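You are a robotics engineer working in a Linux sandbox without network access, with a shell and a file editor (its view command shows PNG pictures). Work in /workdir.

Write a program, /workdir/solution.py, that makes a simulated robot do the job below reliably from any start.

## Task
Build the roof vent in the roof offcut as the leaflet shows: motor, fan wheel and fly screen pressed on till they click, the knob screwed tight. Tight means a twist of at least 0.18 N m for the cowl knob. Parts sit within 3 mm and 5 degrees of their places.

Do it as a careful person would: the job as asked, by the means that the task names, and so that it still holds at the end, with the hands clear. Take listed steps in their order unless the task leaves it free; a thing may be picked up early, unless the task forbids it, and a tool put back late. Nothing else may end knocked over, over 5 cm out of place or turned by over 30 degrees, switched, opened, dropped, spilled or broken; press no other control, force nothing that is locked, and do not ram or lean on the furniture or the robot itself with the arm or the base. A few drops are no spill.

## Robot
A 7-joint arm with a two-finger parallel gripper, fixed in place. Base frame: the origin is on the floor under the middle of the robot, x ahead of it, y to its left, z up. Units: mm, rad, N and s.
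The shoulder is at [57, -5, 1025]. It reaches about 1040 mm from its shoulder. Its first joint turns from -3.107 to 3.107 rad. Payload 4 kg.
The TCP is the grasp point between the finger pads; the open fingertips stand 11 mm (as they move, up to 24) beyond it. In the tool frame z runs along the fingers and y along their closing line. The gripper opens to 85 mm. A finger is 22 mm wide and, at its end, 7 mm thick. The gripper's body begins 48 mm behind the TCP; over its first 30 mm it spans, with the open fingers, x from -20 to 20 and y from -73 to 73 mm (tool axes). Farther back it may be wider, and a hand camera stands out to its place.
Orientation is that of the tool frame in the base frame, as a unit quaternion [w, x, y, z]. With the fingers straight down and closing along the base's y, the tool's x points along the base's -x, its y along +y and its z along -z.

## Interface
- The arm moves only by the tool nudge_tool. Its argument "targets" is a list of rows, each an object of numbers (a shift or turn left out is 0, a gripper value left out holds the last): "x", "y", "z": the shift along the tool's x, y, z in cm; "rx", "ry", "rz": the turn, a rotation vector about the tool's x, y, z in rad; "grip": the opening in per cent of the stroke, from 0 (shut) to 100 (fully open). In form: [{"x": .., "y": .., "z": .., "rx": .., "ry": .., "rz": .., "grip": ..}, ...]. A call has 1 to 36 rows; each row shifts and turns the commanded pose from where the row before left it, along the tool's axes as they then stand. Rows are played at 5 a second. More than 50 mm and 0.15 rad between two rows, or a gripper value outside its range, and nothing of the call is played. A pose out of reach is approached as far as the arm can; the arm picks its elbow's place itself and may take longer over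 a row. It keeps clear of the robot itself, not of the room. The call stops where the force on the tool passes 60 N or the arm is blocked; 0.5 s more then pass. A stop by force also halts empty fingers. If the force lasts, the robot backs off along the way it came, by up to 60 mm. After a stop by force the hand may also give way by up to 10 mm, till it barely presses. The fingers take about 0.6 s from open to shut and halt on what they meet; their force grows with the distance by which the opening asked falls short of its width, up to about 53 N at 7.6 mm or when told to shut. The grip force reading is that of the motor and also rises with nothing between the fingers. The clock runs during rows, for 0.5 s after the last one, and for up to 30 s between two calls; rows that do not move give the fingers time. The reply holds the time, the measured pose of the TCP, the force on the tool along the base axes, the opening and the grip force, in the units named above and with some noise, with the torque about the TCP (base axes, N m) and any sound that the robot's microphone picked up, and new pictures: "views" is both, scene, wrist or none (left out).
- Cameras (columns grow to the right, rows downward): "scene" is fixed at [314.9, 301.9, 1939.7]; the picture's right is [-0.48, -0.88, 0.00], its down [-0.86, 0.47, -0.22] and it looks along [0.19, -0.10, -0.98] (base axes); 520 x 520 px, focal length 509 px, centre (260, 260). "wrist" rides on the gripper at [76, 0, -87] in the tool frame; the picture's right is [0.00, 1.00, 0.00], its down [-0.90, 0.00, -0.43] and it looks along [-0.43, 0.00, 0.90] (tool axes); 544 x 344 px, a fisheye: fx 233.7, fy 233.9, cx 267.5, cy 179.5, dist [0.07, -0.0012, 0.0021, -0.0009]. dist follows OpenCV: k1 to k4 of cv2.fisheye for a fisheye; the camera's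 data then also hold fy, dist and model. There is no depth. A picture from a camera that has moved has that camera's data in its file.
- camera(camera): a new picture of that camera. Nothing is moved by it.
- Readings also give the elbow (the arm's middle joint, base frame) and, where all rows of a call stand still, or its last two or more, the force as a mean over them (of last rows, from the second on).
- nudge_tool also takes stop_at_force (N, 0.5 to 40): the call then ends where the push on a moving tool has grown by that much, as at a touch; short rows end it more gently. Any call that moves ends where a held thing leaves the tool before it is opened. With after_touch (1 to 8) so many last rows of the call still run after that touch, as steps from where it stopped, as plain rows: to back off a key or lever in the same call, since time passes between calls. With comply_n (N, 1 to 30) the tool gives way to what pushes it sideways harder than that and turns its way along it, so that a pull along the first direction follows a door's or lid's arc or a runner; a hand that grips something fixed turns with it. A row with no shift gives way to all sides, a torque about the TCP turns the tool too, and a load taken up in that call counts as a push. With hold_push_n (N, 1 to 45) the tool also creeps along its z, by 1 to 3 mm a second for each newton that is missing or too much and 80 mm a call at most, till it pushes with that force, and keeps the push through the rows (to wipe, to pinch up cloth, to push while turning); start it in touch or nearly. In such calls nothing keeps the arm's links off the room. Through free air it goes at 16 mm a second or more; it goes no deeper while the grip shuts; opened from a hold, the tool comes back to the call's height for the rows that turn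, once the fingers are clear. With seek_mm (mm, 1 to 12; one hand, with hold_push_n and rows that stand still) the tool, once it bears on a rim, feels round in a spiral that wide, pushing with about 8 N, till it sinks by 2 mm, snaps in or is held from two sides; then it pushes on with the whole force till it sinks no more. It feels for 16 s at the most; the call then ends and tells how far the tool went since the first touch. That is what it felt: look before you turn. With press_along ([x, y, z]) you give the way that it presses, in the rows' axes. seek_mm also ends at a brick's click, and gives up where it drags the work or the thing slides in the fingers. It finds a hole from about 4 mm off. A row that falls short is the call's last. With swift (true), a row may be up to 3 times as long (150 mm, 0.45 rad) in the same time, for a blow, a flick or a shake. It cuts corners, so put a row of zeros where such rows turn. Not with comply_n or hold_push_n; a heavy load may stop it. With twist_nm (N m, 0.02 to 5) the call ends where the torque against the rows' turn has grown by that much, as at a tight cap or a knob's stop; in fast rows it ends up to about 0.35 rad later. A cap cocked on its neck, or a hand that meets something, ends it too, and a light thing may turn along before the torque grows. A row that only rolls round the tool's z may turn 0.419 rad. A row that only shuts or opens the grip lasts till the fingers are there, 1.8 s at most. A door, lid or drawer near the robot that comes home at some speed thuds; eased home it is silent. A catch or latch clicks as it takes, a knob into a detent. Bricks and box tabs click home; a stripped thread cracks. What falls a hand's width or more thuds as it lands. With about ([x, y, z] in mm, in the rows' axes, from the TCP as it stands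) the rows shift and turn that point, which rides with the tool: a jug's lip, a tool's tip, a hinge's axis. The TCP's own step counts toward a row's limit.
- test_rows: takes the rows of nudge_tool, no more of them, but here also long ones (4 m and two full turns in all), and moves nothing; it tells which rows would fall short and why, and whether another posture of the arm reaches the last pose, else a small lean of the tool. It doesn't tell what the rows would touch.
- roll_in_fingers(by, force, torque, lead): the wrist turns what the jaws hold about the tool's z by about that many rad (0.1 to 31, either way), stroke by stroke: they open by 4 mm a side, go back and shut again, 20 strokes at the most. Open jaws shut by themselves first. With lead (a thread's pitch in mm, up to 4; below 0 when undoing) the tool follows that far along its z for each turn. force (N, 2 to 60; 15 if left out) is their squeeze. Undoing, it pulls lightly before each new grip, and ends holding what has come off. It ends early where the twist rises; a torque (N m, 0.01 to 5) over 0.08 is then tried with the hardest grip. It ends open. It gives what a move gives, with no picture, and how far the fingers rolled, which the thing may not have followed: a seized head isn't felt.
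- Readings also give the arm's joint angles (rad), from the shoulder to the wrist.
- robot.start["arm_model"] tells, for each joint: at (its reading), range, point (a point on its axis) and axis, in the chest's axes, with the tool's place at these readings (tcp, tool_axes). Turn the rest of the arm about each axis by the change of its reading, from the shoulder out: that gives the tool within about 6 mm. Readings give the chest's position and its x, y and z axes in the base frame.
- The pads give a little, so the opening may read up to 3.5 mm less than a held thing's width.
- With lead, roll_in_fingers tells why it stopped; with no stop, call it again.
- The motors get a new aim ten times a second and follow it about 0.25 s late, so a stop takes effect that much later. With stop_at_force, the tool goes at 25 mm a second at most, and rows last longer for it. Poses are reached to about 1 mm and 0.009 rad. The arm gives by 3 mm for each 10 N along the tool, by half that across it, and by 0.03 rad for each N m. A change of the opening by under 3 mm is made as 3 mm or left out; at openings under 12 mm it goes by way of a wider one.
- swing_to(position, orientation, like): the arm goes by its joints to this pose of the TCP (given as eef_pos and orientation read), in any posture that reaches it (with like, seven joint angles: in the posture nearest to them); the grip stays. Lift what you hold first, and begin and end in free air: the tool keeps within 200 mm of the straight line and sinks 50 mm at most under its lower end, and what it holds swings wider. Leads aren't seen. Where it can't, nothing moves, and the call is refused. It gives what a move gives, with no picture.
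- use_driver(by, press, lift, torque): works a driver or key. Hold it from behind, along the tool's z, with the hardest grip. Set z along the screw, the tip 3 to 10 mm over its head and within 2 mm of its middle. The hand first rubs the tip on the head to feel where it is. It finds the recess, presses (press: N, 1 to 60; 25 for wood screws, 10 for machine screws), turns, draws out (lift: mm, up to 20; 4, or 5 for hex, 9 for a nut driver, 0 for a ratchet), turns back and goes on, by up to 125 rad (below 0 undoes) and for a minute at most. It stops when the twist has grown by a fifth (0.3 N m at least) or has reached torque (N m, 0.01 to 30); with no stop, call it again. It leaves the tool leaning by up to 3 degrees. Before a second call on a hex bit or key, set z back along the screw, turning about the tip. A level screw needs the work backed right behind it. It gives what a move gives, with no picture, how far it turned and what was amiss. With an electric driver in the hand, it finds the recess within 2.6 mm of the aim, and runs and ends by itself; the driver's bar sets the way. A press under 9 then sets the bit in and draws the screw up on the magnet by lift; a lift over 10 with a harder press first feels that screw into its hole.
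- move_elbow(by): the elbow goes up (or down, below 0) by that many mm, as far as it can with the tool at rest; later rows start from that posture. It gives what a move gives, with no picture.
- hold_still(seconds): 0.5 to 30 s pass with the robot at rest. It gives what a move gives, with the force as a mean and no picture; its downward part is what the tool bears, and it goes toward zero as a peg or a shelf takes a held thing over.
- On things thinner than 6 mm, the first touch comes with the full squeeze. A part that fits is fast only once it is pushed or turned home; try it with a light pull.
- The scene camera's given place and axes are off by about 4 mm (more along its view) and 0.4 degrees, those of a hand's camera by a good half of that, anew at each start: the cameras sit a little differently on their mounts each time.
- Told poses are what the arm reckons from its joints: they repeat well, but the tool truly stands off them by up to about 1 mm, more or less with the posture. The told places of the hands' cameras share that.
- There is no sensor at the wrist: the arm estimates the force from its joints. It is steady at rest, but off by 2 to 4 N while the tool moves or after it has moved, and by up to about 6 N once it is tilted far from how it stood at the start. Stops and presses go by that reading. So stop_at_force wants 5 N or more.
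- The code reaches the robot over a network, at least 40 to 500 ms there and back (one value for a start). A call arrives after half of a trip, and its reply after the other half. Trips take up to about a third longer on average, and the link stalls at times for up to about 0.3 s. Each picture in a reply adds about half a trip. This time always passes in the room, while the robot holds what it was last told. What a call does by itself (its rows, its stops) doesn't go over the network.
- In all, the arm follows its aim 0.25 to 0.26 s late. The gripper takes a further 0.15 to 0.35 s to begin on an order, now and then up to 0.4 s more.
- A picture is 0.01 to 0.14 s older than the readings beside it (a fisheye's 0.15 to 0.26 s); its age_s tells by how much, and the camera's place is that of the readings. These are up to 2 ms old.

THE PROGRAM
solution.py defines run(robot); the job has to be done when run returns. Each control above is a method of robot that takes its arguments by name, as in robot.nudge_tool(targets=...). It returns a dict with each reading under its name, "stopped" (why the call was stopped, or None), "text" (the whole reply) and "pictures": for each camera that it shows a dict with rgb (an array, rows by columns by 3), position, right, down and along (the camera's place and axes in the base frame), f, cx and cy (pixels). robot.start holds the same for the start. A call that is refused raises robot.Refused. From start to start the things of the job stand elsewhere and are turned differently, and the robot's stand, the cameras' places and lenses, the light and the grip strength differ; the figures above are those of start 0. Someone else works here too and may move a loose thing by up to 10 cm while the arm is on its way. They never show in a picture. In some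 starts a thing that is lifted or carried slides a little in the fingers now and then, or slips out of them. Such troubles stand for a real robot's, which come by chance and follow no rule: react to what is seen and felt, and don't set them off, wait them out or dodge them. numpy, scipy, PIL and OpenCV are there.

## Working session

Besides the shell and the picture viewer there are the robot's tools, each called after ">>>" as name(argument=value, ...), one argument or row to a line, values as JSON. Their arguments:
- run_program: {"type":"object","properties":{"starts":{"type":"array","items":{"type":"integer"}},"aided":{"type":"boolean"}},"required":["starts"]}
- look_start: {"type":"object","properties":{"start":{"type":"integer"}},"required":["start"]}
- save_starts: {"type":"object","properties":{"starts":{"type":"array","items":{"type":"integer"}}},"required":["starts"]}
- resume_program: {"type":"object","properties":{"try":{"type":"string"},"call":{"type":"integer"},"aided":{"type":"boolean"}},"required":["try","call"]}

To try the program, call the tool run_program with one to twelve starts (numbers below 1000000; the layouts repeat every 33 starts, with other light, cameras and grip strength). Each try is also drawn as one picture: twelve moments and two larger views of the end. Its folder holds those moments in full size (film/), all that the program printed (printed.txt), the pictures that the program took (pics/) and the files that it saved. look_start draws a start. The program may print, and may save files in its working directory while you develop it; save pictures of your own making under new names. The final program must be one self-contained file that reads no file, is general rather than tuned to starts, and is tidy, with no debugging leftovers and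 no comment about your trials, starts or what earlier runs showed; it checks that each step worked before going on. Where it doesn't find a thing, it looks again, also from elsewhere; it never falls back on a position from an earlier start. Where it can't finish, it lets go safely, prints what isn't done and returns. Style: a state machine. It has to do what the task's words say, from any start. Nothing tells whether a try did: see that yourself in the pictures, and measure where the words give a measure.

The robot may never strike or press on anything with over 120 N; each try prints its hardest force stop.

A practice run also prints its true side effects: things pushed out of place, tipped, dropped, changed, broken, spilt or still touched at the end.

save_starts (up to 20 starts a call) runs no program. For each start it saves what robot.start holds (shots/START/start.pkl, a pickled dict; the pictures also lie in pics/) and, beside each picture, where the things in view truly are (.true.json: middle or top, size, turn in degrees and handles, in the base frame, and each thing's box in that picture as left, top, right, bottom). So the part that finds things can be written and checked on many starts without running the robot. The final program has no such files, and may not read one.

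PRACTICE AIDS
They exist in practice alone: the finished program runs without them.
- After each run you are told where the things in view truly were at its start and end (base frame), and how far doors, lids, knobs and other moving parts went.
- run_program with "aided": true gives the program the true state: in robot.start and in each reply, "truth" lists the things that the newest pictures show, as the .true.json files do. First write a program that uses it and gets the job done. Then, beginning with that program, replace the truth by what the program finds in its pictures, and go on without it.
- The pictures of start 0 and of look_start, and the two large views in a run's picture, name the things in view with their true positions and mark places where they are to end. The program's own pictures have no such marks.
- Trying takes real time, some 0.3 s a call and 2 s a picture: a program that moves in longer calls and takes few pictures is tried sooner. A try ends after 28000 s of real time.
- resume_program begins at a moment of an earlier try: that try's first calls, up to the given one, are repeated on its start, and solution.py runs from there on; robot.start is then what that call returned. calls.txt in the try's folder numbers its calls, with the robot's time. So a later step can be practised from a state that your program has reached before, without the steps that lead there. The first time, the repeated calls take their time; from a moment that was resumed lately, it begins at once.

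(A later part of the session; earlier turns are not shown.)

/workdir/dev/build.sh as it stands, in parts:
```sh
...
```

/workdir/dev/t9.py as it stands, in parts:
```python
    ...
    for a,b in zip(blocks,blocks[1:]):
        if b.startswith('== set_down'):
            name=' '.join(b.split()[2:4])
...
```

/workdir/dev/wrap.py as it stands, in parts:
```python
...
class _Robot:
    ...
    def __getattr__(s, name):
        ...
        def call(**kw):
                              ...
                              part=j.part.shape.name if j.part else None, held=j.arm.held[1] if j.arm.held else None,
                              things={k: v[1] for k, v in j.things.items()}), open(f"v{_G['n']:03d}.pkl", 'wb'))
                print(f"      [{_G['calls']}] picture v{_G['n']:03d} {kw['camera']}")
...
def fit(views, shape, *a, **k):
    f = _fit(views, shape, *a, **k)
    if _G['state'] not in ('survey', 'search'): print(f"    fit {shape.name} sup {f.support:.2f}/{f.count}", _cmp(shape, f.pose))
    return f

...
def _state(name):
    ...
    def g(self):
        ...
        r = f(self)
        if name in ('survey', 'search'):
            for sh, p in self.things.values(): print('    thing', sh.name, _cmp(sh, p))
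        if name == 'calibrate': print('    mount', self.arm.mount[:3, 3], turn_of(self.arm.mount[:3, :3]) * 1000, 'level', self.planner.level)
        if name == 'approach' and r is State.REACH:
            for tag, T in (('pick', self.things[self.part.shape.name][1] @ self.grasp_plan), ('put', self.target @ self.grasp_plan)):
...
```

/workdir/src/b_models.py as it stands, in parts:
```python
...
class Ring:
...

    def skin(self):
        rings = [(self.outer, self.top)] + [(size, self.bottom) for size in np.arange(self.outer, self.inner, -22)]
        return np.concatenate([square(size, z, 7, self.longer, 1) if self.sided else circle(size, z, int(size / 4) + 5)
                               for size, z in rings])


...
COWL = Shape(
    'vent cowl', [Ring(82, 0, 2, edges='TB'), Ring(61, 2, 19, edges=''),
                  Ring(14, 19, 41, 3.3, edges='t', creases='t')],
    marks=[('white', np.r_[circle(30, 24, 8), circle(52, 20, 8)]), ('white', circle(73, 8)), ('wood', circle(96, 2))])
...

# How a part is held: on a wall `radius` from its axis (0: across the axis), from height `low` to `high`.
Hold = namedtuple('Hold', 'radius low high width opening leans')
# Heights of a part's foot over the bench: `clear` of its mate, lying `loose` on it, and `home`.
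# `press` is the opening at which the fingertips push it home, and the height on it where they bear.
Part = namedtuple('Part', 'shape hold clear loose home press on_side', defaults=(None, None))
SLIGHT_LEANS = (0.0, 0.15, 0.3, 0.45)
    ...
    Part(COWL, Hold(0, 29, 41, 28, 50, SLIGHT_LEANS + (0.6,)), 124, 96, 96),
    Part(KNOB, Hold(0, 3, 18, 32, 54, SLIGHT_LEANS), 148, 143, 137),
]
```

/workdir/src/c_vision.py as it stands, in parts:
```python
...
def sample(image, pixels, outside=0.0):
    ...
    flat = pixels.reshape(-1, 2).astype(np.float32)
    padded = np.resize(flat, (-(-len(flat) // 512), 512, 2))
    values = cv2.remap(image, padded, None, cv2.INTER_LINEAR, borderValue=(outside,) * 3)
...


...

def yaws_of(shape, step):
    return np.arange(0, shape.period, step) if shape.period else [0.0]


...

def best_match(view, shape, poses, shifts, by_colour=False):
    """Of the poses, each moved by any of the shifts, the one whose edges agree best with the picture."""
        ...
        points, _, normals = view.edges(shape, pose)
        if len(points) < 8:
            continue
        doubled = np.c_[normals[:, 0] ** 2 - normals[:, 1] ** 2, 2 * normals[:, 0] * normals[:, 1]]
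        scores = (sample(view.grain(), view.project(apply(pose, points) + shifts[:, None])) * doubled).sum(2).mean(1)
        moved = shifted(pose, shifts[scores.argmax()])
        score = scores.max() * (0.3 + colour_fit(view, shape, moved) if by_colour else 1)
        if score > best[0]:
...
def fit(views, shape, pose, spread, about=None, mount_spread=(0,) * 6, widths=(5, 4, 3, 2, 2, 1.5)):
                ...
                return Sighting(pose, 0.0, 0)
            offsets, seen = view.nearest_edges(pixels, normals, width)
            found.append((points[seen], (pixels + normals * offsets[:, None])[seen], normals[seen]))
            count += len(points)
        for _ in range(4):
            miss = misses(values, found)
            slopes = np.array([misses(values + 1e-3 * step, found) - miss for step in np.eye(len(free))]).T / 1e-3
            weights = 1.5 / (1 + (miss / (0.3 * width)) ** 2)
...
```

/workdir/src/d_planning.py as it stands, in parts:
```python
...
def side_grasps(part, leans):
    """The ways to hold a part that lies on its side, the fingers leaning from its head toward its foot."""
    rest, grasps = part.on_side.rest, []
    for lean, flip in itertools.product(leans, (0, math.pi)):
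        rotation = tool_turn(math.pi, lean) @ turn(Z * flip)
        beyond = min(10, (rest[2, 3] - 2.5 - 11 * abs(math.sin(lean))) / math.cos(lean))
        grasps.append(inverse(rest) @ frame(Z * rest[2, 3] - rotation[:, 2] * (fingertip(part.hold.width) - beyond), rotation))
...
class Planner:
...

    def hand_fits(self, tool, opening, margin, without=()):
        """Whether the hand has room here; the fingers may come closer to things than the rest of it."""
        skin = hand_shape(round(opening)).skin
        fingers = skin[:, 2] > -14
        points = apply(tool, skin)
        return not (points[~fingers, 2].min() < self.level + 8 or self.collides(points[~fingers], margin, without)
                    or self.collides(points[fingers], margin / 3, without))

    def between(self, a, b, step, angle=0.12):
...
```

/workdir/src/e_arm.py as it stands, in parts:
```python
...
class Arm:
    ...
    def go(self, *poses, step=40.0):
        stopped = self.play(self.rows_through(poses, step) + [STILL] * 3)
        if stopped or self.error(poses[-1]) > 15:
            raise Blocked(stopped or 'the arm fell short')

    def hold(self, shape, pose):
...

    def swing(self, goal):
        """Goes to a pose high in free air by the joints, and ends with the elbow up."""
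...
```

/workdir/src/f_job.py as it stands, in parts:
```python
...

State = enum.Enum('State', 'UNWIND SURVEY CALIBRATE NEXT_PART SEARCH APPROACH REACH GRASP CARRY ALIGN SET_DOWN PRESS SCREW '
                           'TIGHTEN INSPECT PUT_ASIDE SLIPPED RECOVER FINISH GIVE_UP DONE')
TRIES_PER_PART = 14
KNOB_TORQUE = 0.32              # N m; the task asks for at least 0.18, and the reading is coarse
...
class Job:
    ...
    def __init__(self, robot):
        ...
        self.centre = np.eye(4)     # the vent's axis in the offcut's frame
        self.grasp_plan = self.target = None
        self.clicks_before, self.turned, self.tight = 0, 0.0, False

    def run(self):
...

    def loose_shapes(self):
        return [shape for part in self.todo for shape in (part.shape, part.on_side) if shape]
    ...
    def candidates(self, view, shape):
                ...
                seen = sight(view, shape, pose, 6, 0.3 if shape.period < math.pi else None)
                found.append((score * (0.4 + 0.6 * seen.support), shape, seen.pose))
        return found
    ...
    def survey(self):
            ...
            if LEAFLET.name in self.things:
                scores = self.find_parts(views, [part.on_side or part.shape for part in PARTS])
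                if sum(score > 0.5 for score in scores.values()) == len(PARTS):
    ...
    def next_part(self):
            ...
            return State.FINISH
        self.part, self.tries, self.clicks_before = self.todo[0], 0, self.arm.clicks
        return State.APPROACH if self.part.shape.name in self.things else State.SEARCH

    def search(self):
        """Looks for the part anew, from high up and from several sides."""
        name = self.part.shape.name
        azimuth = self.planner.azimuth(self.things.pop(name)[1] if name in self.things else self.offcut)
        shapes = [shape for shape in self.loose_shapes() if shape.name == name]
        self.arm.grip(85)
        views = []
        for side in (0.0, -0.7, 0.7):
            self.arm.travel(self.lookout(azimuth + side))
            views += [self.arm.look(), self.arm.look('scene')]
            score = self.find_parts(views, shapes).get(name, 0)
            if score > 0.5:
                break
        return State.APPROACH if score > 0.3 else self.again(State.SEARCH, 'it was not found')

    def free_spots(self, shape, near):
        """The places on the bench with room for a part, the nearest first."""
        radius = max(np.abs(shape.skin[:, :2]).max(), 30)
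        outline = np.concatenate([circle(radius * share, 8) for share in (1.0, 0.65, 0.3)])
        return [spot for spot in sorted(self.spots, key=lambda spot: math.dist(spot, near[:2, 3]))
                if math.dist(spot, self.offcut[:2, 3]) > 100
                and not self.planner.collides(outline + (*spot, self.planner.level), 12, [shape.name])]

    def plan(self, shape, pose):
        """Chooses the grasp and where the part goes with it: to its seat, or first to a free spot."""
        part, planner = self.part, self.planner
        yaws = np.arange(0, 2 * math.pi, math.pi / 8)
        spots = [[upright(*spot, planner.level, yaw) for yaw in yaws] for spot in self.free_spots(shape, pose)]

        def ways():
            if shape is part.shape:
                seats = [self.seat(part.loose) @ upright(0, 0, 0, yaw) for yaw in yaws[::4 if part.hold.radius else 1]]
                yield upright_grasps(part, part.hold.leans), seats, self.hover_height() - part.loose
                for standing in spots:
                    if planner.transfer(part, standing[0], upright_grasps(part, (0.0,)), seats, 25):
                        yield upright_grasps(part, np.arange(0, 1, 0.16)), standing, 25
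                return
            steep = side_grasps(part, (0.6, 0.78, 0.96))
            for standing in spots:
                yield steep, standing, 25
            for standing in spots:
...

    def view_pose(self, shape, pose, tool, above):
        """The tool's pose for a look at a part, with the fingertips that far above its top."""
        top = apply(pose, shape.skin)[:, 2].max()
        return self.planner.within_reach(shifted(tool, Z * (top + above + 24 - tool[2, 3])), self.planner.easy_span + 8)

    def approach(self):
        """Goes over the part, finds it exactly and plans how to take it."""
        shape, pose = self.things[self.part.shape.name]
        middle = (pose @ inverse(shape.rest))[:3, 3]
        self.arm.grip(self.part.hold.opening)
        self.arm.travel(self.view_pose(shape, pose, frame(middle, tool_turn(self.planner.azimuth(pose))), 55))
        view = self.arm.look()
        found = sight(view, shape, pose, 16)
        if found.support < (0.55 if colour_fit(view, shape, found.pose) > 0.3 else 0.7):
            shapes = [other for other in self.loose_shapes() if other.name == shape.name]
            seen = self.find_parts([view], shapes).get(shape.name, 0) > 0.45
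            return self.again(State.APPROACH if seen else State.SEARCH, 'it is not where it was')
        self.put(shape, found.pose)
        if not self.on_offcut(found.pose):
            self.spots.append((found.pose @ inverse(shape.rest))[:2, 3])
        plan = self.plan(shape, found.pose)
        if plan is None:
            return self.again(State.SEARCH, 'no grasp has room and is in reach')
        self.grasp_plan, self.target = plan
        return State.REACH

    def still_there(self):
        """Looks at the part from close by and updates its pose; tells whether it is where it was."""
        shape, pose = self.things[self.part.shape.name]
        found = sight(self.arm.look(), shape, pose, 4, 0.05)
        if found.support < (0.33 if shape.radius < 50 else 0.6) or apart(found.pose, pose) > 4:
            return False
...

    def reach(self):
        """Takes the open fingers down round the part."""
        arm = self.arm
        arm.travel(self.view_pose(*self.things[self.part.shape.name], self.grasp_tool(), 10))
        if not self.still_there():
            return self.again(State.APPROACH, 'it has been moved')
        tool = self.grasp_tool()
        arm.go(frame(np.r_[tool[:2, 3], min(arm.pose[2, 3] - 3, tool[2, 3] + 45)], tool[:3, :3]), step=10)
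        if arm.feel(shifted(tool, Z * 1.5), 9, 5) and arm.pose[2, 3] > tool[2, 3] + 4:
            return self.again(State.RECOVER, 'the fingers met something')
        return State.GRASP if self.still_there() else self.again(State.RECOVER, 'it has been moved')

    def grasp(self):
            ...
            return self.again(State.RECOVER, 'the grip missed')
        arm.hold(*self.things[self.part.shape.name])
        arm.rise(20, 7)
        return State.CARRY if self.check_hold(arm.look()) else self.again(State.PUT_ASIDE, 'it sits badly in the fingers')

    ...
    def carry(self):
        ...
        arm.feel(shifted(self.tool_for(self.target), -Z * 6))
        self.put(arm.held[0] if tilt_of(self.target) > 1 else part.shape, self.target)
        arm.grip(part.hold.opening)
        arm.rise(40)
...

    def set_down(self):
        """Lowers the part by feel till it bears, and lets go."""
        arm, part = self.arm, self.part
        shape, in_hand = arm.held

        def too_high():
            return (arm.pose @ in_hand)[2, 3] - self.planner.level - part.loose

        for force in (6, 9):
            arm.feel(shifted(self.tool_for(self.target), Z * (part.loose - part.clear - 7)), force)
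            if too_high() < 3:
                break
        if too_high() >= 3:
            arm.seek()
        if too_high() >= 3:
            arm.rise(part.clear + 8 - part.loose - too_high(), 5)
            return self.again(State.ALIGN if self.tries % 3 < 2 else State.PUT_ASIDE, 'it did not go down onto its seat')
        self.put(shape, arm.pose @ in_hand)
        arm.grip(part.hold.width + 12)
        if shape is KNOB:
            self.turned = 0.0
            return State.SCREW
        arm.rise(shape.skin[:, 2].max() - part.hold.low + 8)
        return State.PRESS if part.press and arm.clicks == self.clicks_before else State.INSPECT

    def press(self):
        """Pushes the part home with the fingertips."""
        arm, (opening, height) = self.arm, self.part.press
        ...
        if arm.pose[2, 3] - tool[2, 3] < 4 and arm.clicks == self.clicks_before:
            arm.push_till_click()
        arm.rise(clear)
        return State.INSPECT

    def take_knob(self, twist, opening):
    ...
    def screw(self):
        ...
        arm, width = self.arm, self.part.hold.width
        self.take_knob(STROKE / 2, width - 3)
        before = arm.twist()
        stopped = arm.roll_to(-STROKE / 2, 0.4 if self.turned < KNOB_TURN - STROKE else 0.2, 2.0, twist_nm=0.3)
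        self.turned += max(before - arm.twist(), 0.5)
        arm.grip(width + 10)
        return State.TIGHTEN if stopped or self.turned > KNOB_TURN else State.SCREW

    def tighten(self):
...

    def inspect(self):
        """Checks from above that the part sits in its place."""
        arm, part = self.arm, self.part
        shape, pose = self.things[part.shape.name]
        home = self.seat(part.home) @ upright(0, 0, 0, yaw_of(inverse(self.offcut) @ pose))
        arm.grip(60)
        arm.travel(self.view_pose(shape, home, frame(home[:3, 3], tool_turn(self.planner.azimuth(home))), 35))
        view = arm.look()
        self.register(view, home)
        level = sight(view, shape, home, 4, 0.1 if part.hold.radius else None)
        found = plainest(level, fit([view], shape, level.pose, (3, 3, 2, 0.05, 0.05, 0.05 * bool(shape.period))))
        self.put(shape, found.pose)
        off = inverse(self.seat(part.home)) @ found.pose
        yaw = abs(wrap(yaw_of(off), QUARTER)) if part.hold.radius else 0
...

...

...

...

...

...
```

```bash
cd /workdir; cat > /tmp/e.py <<'EOF'
exec(open('/workdir/dev/ed.py').read())
# models
sub(M,'''    def skin(self):
        rings = [(self.outer, self.top)] + [(size, self.bottom) for size in np.arange(self.outer, self.inner, -22)]
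        return np.concatenate([square(size, z, 7, self.longer, 1) if self.sided else circle(size, z, int(size / 4) + 5)
                               for size, z in rings])''','''    def skin(self, step=22):
        rings = [(self.outer, self.top)] + [(size, self.bottom) for size in np.arange(self.outer, self.inner, -step)]
        return np.concatenate([square(size, z, 154 // step, self.longer, 1) if self.sided
                               else circle(size, z, int(5.5 * size / step) + 5) for size, z in rings])''')
sub(M,'''[Ring(82, 0, 2, edges='TB'), Ring(61, 2, 19, edges=''),
                  Ring(14, 19, 41, 3.3, edges='t', creases='t')]''','''[Ring(82, 0, 2, 74, edges='TB'), Ring(71, 7, 10, 62, edges=''), Ring(61, 16, 19, edges=''),
                  Ring(14, 19, 41, 3.3, edges='t', creases='t')]''')
# vision
sub(V,'''def yaws_of(shape, step):''','''def yaws_of(shape, step):''')
s=open(V).read()
s+='''

def resting_places(shape, ground, middle, reach):
    """The ways in which a fallen thing may lie near `middle`: pairs of a pose and the shifts that go with it.

    `ground` gives the heights of what is there, for any points. The thing lies as low as it can.
    """
    points = apply(shape.rest, np.concatenate([solid.skin(9) for solid in shape.solids]))
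    centre = Z * np.median(points[:, 2])
    size, pad = int(reach / CELL), int(shape.radius / CELL) + 8
    steps = np.arange(-size - pad, size + pad + 1) * CELL
    grid = np.dstack(np.meshgrid(steps, steps)) + middle[:2]
    heights, inner = ground(grid), slice(pad, -pad)
    tilts = [0 * Z] + [heading(side) * tilt for tilt in np.arange(0.12, 0.9, 0.12)
                       for side in np.linspace(0, 2 * math.pi, int(8 + 16 * tilt), endpoint=False)]
    for yaw in yaws_of(shape, 0.2):
        poses = [frame(rotation=turn(tilt) @ turn(Z * yaw)) @ frame(-centre) for tilt in tilts]
        rests = np.full((len(poses), 2 * size + 1, 2 * size + 1), -np.inf, np.float32)
        for pose, rest in zip(poses, rests):
            for x, y, z in apply(pose, points).tolist():
                row, column = pad + round(y / CELL), pad + round(x / CELL)
                np.maximum(rest, heights[row:row + len(rest), column:column + len(rest)] - z, out=rest)
        for pose, rest, low in zip(poses, rests, rests < rests.min(0) + 0.035 * shape.radius):
            if low.any():
                yield pose @ shape.rest, np.c_[grid[inner, inner][low], rest[low]]


def locate(views, shape, places):
    """The sightings of a fallen thing at the likeliest of its resting places, with their scores."""
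    def colours(pose, shifts):
        total = 0
        for view in views:
            score = 1
            for name, points in shape.marks:
                pixels = view.project(apply(pose @ inverse(shape.rest), points) + shifts[:, None])
                score = score * sample(view.colour('not ' + shape.marks[0][0] if name == 'wood' else name), pixels, 0.3).mean(1)
            total = total + score / len(views)
        return total

    def edges(pose, shifts):
        return sum(edge_scores(view, shape, pose, shifts) for view in views) / len(views)

    seeds = []
    for pose, shifts in places:
        scores = colours(pose, shifts)
        for _ in range(3):
            best = scores.argmax()
            near = np.linalg.norm(shifts - shifts[best], axis=1) < 12
            seeds.append((scores[best], pose, shifts[best], shifts[near]))
            scores[near] = 0
    matches = []
    for _, pose, first, shifts in sorted(seeds, key=lambda seed: -seed[0])[:40]:
        scores = edges(shifted(pose, first), shifts - first) * colours(pose, shifts)
        matches.append((scores.max(), shifted(pose, shifts[scores.argmax()])))
    for _, pose in sorted(matches, key=lambda match: -match[0])[:8]:
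        found = fit(views, shape, pose, (4, 4, 4, 0.08, 0.08, 0.1 * bool(shape.period)), widths=(7, 5, 4, 3, 2, 1.5))
        yield found.support * colours(found.pose, np.zeros((1, 3)))[0] ** 0.5, found
'''
open(V,'w').write(s)
method(V,'best_match','''
def edge_scores(view, shape, pose, shifts):
    """How well the thing's edges agree with the picture when it is moved by each of the shifts."""
    points, _, normals = view.edges(shape, pose)
    if len(points) < 8:
        return np.zeros(len(shifts))
    doubled = np.c_[normals[:, 0] ** 2 - normals[:, 1] ** 2, 2 * normals[:, 0] * normals[:, 1]]
    return (sample(view.grain(), view.project(apply(pose, points) + shifts[:, None])) * doubled).sum(2).mean(1)


def best_match(view, shape, poses, shifts, by_colour=False):
    """Of the poses, each moved by any of the shifts, the one whose edges agree best with the picture."""
    best = 0, poses[0]
    for pose in poses:
        scores = edge_scores(view, shape, pose, shifts)
        moved = shifted(pose, shifts[scores.argmax()])
        score = scores.max() * (0.3 + colour_fit(view, shape, moved) if by_colour else 1)
        if score > best[0]:
            best = score, moved
    return best[1]
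''','')
sub(V,'''            if len(points) < 8:
                return Sighting(pose, 0.0, 0)
            offsets, seen = view.nearest_edges(pixels, normals, width)
            found.append((points[seen], (pixels + normals * offsets[:, None])[seen], normals[seen]))
            count += len(points)
''','''            offsets, seen = view.nearest_edges(pixels, normals, width)
            found.append((points[seen], (pixels + normals * offsets[:, None])[seen], normals[seen]))
            count += len(points)
        if count < 8:
            return Sighting(pose, 0.0, 0)
''')
sub(V,'''    padded = np.resize(flat, (-(-len(flat) // 512), 512, 2))''','''    padded = np.resize(flat, (len(flat) // 512 + 1, 512, 2))''')
# planner
sub(P,'''    def hand_fits(self''','''    def ground(self, places):
        """The heights of the known things at an array of (x, y) places."""
        heights = np.full(places.shape[:-1], self.level, np.float32)
        for z in self.level + np.arange(1, 160, 2):
            points = np.dstack([places, np.full(heights.shape, z)])
            for shape, pose in self.things.values():
                heights[shape.holds(pose, points, 1)] = z
        return heights

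    def hand_fits(self''')
# arm
sub(A,'''        stopped = self.play(self.rows_through(poses, step) + [STILL] * 3)
''','''        stopped = self.play(self.rows_through(poses, step) + [STILL] * 3)
        if stopped and 'left the tool' in stopped:      # the fingers only brushed something
            stopped = self.play(self.rows_through(poses[-1:], step) + [STILL] * 3)
''')
EOF
python3 /tmp/e.py; cat > /tmp/t.py <<'EOF'
exec(open('/workdir/dev/lib.py').read())
ds=[load(f'runs/022_start100/v{n:03d}.pkl') for n in (12,13)]
pl=Planner(pickle.load(open('shots/0/start.pkl','rb'))); pl.level=ds[0]['level']
pl.things={k:(MOTOR_ON_SIDE if k=='fan motor' else SHAPES[k],p) for k,p in ds[0]['things'].items() if k!='square seal'}
t=time.time(); places=list(resting_places(SEAL,pl.ground,ds[0]['things']['square seal'][:3,3],110)); print(time.time()-t,len(places),sum(len(p[1]) for p in places))
for sc,f in locate([d['view'] for d in ds],SEAL,places): print(round(sc,2),f.support,f.count,f.pose[:3,3],tilt_of(f.pose),math.degrees(yaw_of(f.pose)))
print(time.time()-t)
EOF
python3 /tmp/t.py
```

```text
2.8022773265838623 331 91156
0.67 0.9629629629629629 189 [499.03 274.86 889.08] 0.009359835804670289 14.142559008540601
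0.67 0.9629629629629629 189 [499.02 274.88 889.08] 0.009906394994042741 14.141436728224628
0.53 0.7631578947368421 190 [498.65 274.8  884.9 ] 0.0918548692530919 14.739796389533053
0.67 0.9682539682539683 189 [499.03 274.85 889.07] 0.00929072908830616 14.155725909859642
0.29 0.47058823529411764 187 [500.02 264.69 892.85] 0.1357618133182944 0.3959599503180419
0.24 0.3829787234042553 188 [496.61 265.74 892.13] 0.087685630429008 3.553212626728322
0.24 0.3829787234042553 188 [496.61 265.74 892.13] 0.087685630429008 3.553212626728322
0.26 0.4031413612565445 191 [499.56 275.95 892.13] 0.13609083224492466 0.2888123621787105
7.31501317024231
```

```bash
cd /workdir; cat > /tmp/e.py <<'EOF'
exec(open('/workdir/dev/ed.py').read())
sub(M,'''[Ring(82, 0, 2, 74, edges='TB'), Ring(71, 7, 10, 62, edges=''), Ring(61, 16, 19, edges=''),
                  Ring(14, 19, 41, 3.3, edges='t', creases='t')]''','''[Ring(82, 0, 2, 74, edges='TB'), Ring(75, 3, 8, 64, edges=''), Ring(66, 9, 15, 55, edges=''),
                  Ring(58, 16, 20, edges=''), Ring(14, 20, 41, 3.3, edges='t', creases='t')]''')
sub(M,'''
# How a part is held''','''KNOB_SOLIDS = [Ring(8, 0, 3.5, edges='B'), Ring(16.15, 3.5, 16), Ring(13.5, 16, 18.5, edges='T')]
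KNOB_ON_SIDE = Shape(
    'cowl knob', KNOB_SOLIDS, period=2 * math.pi, rest=on_side(16.15, 9.75),
    marks=[('glossy black', np.r_[line((0, -10, 26), (0, 10, 26), 5), circle(3, 16, 4)]), ('wood', circle(29, 14))])
KNOB_FLIPPED = Shape(
    'cowl knob', [Ring(8, 0, 3.5, 3, edges='b', creases='b')] + KNOB.solids[1:], rest=frame(Z * 18.5, DOWN),
    marks=[('glossy black', circle(11, 14, 8)), ('wood', circle(31, 8))])

# How a part is held''')
sub(M,'''Part = namedtuple('Part', 'shape hold clear loose home press on_side', defaults=(None, None))''',
'''# `on_side` and `flipped` are the other ways in which it may lie.
Part = namedtuple('Part', 'shape hold clear loose home press on_side flipped', defaults=(None,) * 3)''')
sub(M,'''148, 143, 137),''','''148, 143, 137, None, KNOB_ON_SIDE, KNOB_FLIPPED),''')
sub(P,'''    rest, grasps = part.on_side.rest, []
''','''    rest, grasps = part.on_side.rest, []
    middle = min(rest[2, 3], -rest[0, 3])
''')
sub(P,'''min(10, (rest[2, 3] - 2.5 - 11''','''min(10, (middle - 2 - 11''')
method(P,'hand_fits','''
    def hand_fits(self, tool, opening, margin, without=()):
        """Whether the hand has room here; the fingers may come closer to things than the rest of it."""
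        skin = hand_shape(round(opening)).skin
        fingers, rest = apply(tool, skin[skin[:, 2] > -14]), apply(tool, skin[skin[:, 2] <= -14])
        return not (rest[:, 2].min() < self.level + 8 or fingers[:, 2].min() < self.level
                    or self.collides(rest, margin, without) or self.collides(fingers + Z * margin / 3, margin / 3, without))
''')
sub(A,'''    def swing(self, goal):''','''    def look_from(self, pose):
        """Takes a picture from this pose, or from as far above it as the hand needs."""
        planner = self.planner
        lift = planner.lift_needed(pose, hand_shape(round(self.gap)).skin, (), 10, planner.easy_span + 8)
        self.travel(planner.within_reach(shifted(pose, Z * lift), planner.easy_span + 8))
        return self.look()

    def swing(self, goal):''')
# job
sub(J,"""'UNWIND SURVEY CALIBRATE NEXT_PART SEARCH APPROACH REACH GRASP CARRY ALIGN SET_DOWN PRESS SCREW '
                           'TIGHTEN""","""'UNWIND SURVEY CALIBRATE NEXT_PART SEARCH LOCATE APPROACH REACH GRASP CARRY ALIGN SET_DOWN '
                           'PRESS SCREW TIGHTEN""")
sub(J,'TRIES_PER_PART = 14','TRIES_PER_PART = 16')
sub(J,'''        self.grasp_plan = self.target = None
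        self.clicks_before, self.turned, self.tight = 0, 0.0, False
''','''        self.decoys = []            # where something else was taken for the part
        self.lost_at = None         # where the part is to be looked for after a mishap
        self.grasp_plan = self.target = None
        self.clicks_before, self.presses, self.turned, self.tight = 0, 0, 0.0, False
''')
method(J,'loose_shapes','''
    def lies(self):
        """The ways in which the part in hand may lie."""
        return [shape for shape in (self.part.shape, self.part.on_side, self.part.flipped) if shape]
''')
sub(J,'''                found.append((score * (0.4 + 0.6 * seen.support), shape, seen.pose))''','''                doubt = 0.6 ** sum(apart(decoy, seen.pose) < 20 for decoy in self.decoys)
                found.append((score * (0.4 + 0.6 * seen.support) * doubt, shape, seen.pose))''')
sub(J,'''[part.on_side or part.shape for part in PARTS]''','''[MOTOR_ON_SIDE if part.shape is MOTOR else part.shape for part in PARTS]''')
sub(J,'''        self.part, self.tries, self.clicks_before = self.todo[0], 0, self.arm.clicks
''','''        self.part, self.tries, self.decoys, self.clicks_before = self.todo[0], 0, [], self.arm.clicks
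''')
method(J,'search','''
    def search(self):
        """Looks for the part all over the bench, from high up and from several sides."""
        name = self.part.shape.name
        azimuth = self.planner.azimuth(self.things.pop(name)[1] if name in self.things else self.offcut)
        self.arm.grip(85)
        views = []
        for side in (0.0, -0.7, 0.7):
            self.arm.travel(self.lookout(azimuth + side))
            views += [self.arm.look(), self.arm.look('scene')]
            score = self.find_parts(views, self.lies()).get(name, 0)
            if score > 0.5:
                break
        self.lost_at = self.things[name][1] if score > 0.3 else self.offcut
        return State.LOCATE if score > 0.3 else self.again(State.LOCATE, 'it was not found on the bench')

    def locate(self):
        """Looks from three sides for a part that has fallen or moved, however it lies and whatever it lies on."""
        arm, planner, middle = self.arm, self.planner, self.lost_at[:3, 3]
        height = planner.level + max(140, self.stack_top() + 85 if apart(self.lost_at, self.offcut) < 220 else 0)
        self.things.pop(self.part.shape.name, None)
        arm.grip(85)
        views = [arm.look_from(frame((*middle[:2], height), tool_turn(planner.azimuth(self.lost_at) + twist)))
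                 for twist in np.array([1.3, 0, -1.3]) * math.copysign(1, arm.twist())]
        for view in views:
            view.cover += self.things.values()
        score, shape, pose = max(
            ((score, shape, found.pose) for shape in self.lies()
             for score, found in locate(views, shape, resting_places(shape, planner.ground, middle, 115))),
            key=lambda entry: entry[0])
        if score < 0.4:
            self.decoys.append(self.lost_at)
            return self.again(State.SEARCH, 'it does not lie where it was looked for')
        self.put(shape, self.levelled(shape, pose))
        return self.seated() or State.APPROACH

    def levelled(self, shape, pose):
        """The pose with what a fit cannot tell taken out: a round thing's spin, and a flat thing's slight tilt."""
        if shape is self.part.on_side:
            spun = turned_about(pose, Z, np.arange(-3.14, 3.14, 0.02), pose)
            pose = min(spun, key=lambda pose: tilt_of(pose @ inverse(shape.rest)))
        foot = pose @ inverse(shape.rest)
        for level in self.planner.level + np.array([0, OFFCUT_TOP]):
            if abs(foot[2, 3] - level) < 3 and tilt_of(foot) < 0.02 + 2.5 / shape.radius:
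                middle = apply(foot, Z * 8)
                return upright(*middle[:2], level, yaw_of(foot)) @ shape.rest
        return pose
''')
sub(J,'''            steep = side_grasps(part, (0.6, 0.78, 0.96))
''','''            if shape is part.flipped:
                for standing, yaw in itertools.product(spots, yaws[::2]):
                    spin = upright(0, 0, 0, yaw)
                    yield [spin @ grasp for grasp in side_grasps(part, (-0.78,))], [
                        spot @ part.on_side.rest @ inverse(spin) for spot in standing
                        if planner.transfer(part, spot @ part.on_side.rest, side_grasps(part, (0.78,)), standing, 25)], 25
                return
            steep = side_grasps(part, (0.6, 0.78, 0.96))
''')
method(J,'view_pose','''
    def view_pose(self, shape, pose, tool, above):
        """The tool's pose for a look at a part, with the fingertips that far above its top."""
        return shifted(tool, Z * (apply(pose, shape.skin)[:, 2].max() + above + 24 - tool[2, 3]))
''')
method(J,'approach','''
    def approach(self):
        """Goes over the part, finds it exactly and plans how to take it."""
        shape, pose = self.things[self.part.shape.name]
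        foot = pose @ inverse(shape.rest)
        self.arm.grip(self.part.hold.opening)
        view = self.arm.look_from(self.view_pose(shape, pose, frame(foot[:3, 3], tool_turn(self.planner.azimuth(pose))), 55))
        view.cover += [thing for name, thing in self.things.items() if name != shape.name]
        found = sight(view, shape, pose, 16, 0.05 if tilt_of(foot) else None)
        if found.support < (0.55 if colour_fit(view, shape, found.pose) > 0.3 else 0.7):
            self.lost_at = pose
            return self.again(State.LOCATE, 'it is not where it was')
        self.put(shape, found.pose)
        if abs(foot[2, 3] - self.planner.level) < 1:
            self.spots.append((found.pose @ inverse(shape.rest))[:2, 3])
        plan = self.plan(shape, found.pose)
        if plan is None:
            self.lost_at = pose
            return self.again(State.LOCATE, 'no grasp has room and is in reach')
        self.grasp_plan, self.target = plan
        return State.REACH
''')
method(J,'reach','''
    def reach(self):
        """Takes the open fingers down round the part."""
        arm, (shape, pose) = self.arm, self.things[self.part.shape.name]
        if not self.still_there(arm.look_from(self.view_pose(shape, pose, self.grasp_tool(), 10))):
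            return self.again(State.APPROACH, 'it has been moved')
        tool, up = self.grasp_tool(), (pose @ inverse(shape.rest))[:3, 2]
        arm.go(shifted(tool, up * min((arm.pose[2, 3] - 3 - tool[2, 3]) / up[2], 45)), step=10)
        if arm.feel(shifted(tool, up * 1.5), 9, 5) and arm.pose[2, 3] > tool[2, 3] + 4:
            return self.again(State.RECOVER, 'the fingers met something')
        return State.GRASP if self.still_there(arm.look()) else self.again(State.RECOVER, 'it has been moved')
''')
sub(J,'''    def still_there(self):
        """Looks at the part from close by and updates its pose; tells whether it is where it was."""
        shape, pose = self.things[self.part.shape.name]
        found = sight(self.arm.look(), shape, pose, 4, 0.05)
''','''    def still_there(self, view):
        """Updates the part's pose from a close picture; tells whether it is where it was."""
        shape, pose = self.things[self.part.shape.name]
        view.cover += [thing for name, thing in self.things.items() if name != shape.name]
        found = sight(view, shape, pose, 4, 0.05)
''')
sub(J,'''        arm.hold(*self.things[self.part.shape.name])
''','''        arm.hold(*self.things[self.part.shape.name])
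        self.clicks_before, self.presses, self.turned, self.tight = arm.clicks, 0, 0.0, False
''')
sub(J,'''        self.put(arm.held[0] if tilt_of(self.target) > 1 else part.shape, self.target)
''','''        shape = part.on_side if tilt_of(self.target) > 1 else part.shape
        self.put(shape, self.levelled(shape, self.target))
''')
method(J,'set_down','''
    def set_down(self):
        """Lowers the part by feel till it bears, and lets go."""
        arm, part = self.arm, self.part
        shape, in_hand = arm.held

        def too_high(*holds):
            return max((arm.pose @ hold)[2, 3] for hold in holds) - self.planner.level - part.loose

        # A slide in the fingers may have been misjudged, so the hold as it was taken counts too.
        holds = in_hand, inverse(self.grasp_plan)
        for force in (6, 9):
            arm.feel(shifted(self.tool_for(self.target), Z * (part.loose - part.clear - 7)), force)
            if too_high(*holds) < 2.5:
                break
        else:
            arm.seek()
        if too_high(in_hand) > 2.5:
            arm.rise(part.clear + 8 - part.loose - too_high(in_hand), 5)
            return self.again(State.ALIGN if self.tries % 3 < 2 else State.PUT_ASIDE, 'it did not go down onto its seat')
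        self.put(shape, arm.pose @ in_hand)
        arm.grip(part.hold.width + 12)
        if shape is KNOB:
            return State.SCREW
        arm.rise(shape.skin[:, 2].max() - part.hold.low + 8)
        return State.INSPECT
''')
sub(J,'''            arm.push_till_click()
        arm.rise(clear)
''','''            arm.push_till_click()
            self.presses += 1
        arm.rise(clear)
''')
sub(J,'''        self.take_knob(STROKE / 2, width - 3)
''','''        self.take_knob(STROKE / 2, width - 3)
        if arm.gap < width - 2:
            arm.grip(width + 10)
            arm.rise(30)
            self.lost_at = self.offcut
            return self.again(State.LOCATE, 'it is not on the stud')
''')
method(J,'inspect','''
    def inspect(self):
        """Checks from above that the part sits in its place."""
        arm, part = self.arm, self.part
        shape, pose = self.things[part.shape.name]
        home = self.seat(part.home) @ upright(0, 0, 0, yaw_of(inverse(self.offcut) @ pose))
        arm.grip(60)
        view = arm.look_from(self.view_pose(shape, home, frame(home[:3, 3], tool_turn(self.planner.azimuth(home))), 35))
        self.register(view, home)
        level = sight(view, shape, home, 4, 0.1 if part.hold.radius else None)
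        found = plainest(level, fit([view], shape, level.pose, (3, 3, 2, 0.05, 0.05, 0.05 * bool(shape.period))))
        self.put(shape, found.pose if found.support > 0.45 else home)
        self.lost_at = home
        return (found.support > 0.45 or self.clicked()) and self.seated() or self.again(State.LOCATE, 'it is not in its place')

    def clicked(self):
        return bool(self.part.press) and self.arm.clicks > self.clicks_before

    def seated(self):
        """What is to be done next if the part is on its seat; None if it is not."""
        part = self.part
        shape, pose = self.things[part.shape.name]
        off = inverse(self.seat(part.home)) @ pose
        aside, above = math.hypot(*off[:2, 3]), off[2, 3]
        yaw = abs(wrap(yaw_of(off), QUARTER)) if part.hold.radius else 0
        placed = aside < (1.5 if shape is SEAL else 2.5) and -3 < above < part.loose - part.home + 3 \\
            and tilt_of(off) < (0.05 if shape.radius > 45 else 0.15) and yaw < 0.03
        if not (placed or self.clicked()):
            return None
        if shape is KNOB and not (self.tight and above < 3.5):
            self.turned = 0.0
            return self.again(State.SCREW, 'it is not tight')
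        if part.press and not self.clicked() and self.presses < 3:
            return self.again(State.PRESS, 'it has not clicked') if self.presses else State.PRESS
        if shape in (BODY, SCREEN) and placed:
            self.centre = self.centre @ frame(off[:3, 3] * (1, 1, 0))
        self.put(part.shape, self.seat(part.home) @ upright(0, 0, 0, yaw_of(off)))
        self.todo.remove(part)
        return State.NEXT_PART
''')
sub(J,'''        self.put(shape, upright(*spot, self.planner.level, yaw_of(now @ inverse(shape.rest))) @ shape.rest)
        arm.grip(self.part.hold.opening)
        arm.rise(60)
        return State.APPROACH
''','''        self.lost_at = down
        arm.grip(self.part.hold.opening)
        arm.rise(60)
        return State.LOCATE
''')
method(J,'slipped','''
    def slipped(self):
        """A part that is still caught by its tip is put aside; one that fell is looked for below the hand."""
        arm = self.arm
        shape, in_hand = arm.held
        self.lost_at = arm.pose @ in_hand
        if arm.gap > 2 and shape in (MOTOR, SCREEN):
            arm.hold(shape, shifted(self.lost_at, -Z * (shape.skin[:, 2].max() - self.part.hold.low - 10)))
            return State.PUT_ASIDE
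        arm.grip(self.part.hold.opening)
        arm.rise(60)
        return State.LOCATE
''')
method(J,'recover','''
    def recover(self):
        """Frees the hand after a setback."""
        arm = self.arm
        if self.part and not arm.held:
            arm.grip(self.part.hold.opening)
        arm.rise(40)
        if not self.part:
            return State.UNWIND
        if arm.held:
            return State.PUT_ASIDE
        if self.part.shape.name not in self.things:
            return State.SEARCH
        self.lost_at = self.things[self.part.shape.name][1]
        return State.LOCATE
''')
EOF
python3 /tmp/e.py; cat > dev/inject.py <<'EOF'

# practice only: lets parts fall on the way
import random as _rnd, os as _os
_R = _rnd.Random(); _DONE = set(); _ARM = {}
_P = {'square seal': .5, 'vent body': .5, 'fan motor': .7, 'fan wheel': .7, 'fly screen': .7, 'vent cowl': .8, 'cowl knob': 1}
_play = Arm.play
def _drop_play(self, rows, **o):
    if self.held and _G['state'] in ('carry', 'align') and not o and len(rows) > 3:
        name = self.held[0].name; job = _G['job']
        if name not in _DONE and job.on_offcut(job.target):
            if name not in _ARM: _ARM[name] = 'none' if _R.random() > _P[name] else 'align' if _R.random() < .15 else 'carry'
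            if _ARM[name] == _G['state']:
                _DONE.add(name); n = len(rows) - 3; k = min(n - 1, 30, int(n * _R.uniform(.25, 1)))
                rows = [dict(r) for r in rows[:k + 3]]; rows[max(k - 1, 0)]['grip'] = (self.gap + 5) / .85
                print(f'INJECT {name} at row {k} of {n}')
                held, self.held = self.held, None
                _play(self, rows); _play(self, [{'grip': 0.0}]); self.held = held
                raise Dropped
    return _play(self, rows, **o)
Arm.play = _drop_play
EOF
python3 - <<'EOF'
exec(open('/workdir/dev/ed.py').read())
sub('/workdir/dev/wrap.py',"things={k: v[1] for k, v in j.things.items()})","things={k: v[1] for k, v in j.things.items()}, lost_at=j.lost_at)")
sub('/workdir/dev/wrap.py',"if _G['state'] not in ('survey', 'search'): print","if _G['state'] not in ('survey', 'search', 'locate'): print")
sub('/workdir/dev/wrap.py',"""        if name in ('survey', 'search'):
            for sh, p in self.things.values(): print('    thing', sh.name, _cmp(sh, p))
""","""        if name == 'survey':
            for sh, p in self.things.values(): print('    thing', sh.name, _cmp(sh, p))
        if name in ('search', 'locate'):
            th = self.things.get(self.part.shape.name); t = _G['truth'].get(self.part.shape.name)
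            print('FOUND', f"v{_G['n']:03d}", r.name, _cmp(*th) if th else f'nothing | true {t and (t["centre"], t["tilt"])}')
""")
EOF
dev/build.sh dev/inject.py; grep -n "loose_shapes" src/*.py
```

```text
1694 solution.py
```

```bash
cd /workdir; tail -5 solution.py; python3 -m pyflakes solution.py 2>/dev/null | head
```

```text
                held, self.held = self.held, None
                _play(self, rows); _play(self, [{'grip': 0.0}]); self.held = held
                raise Dropped
    return _play(self, rows, **o)
Arm.play = _drop_play
```

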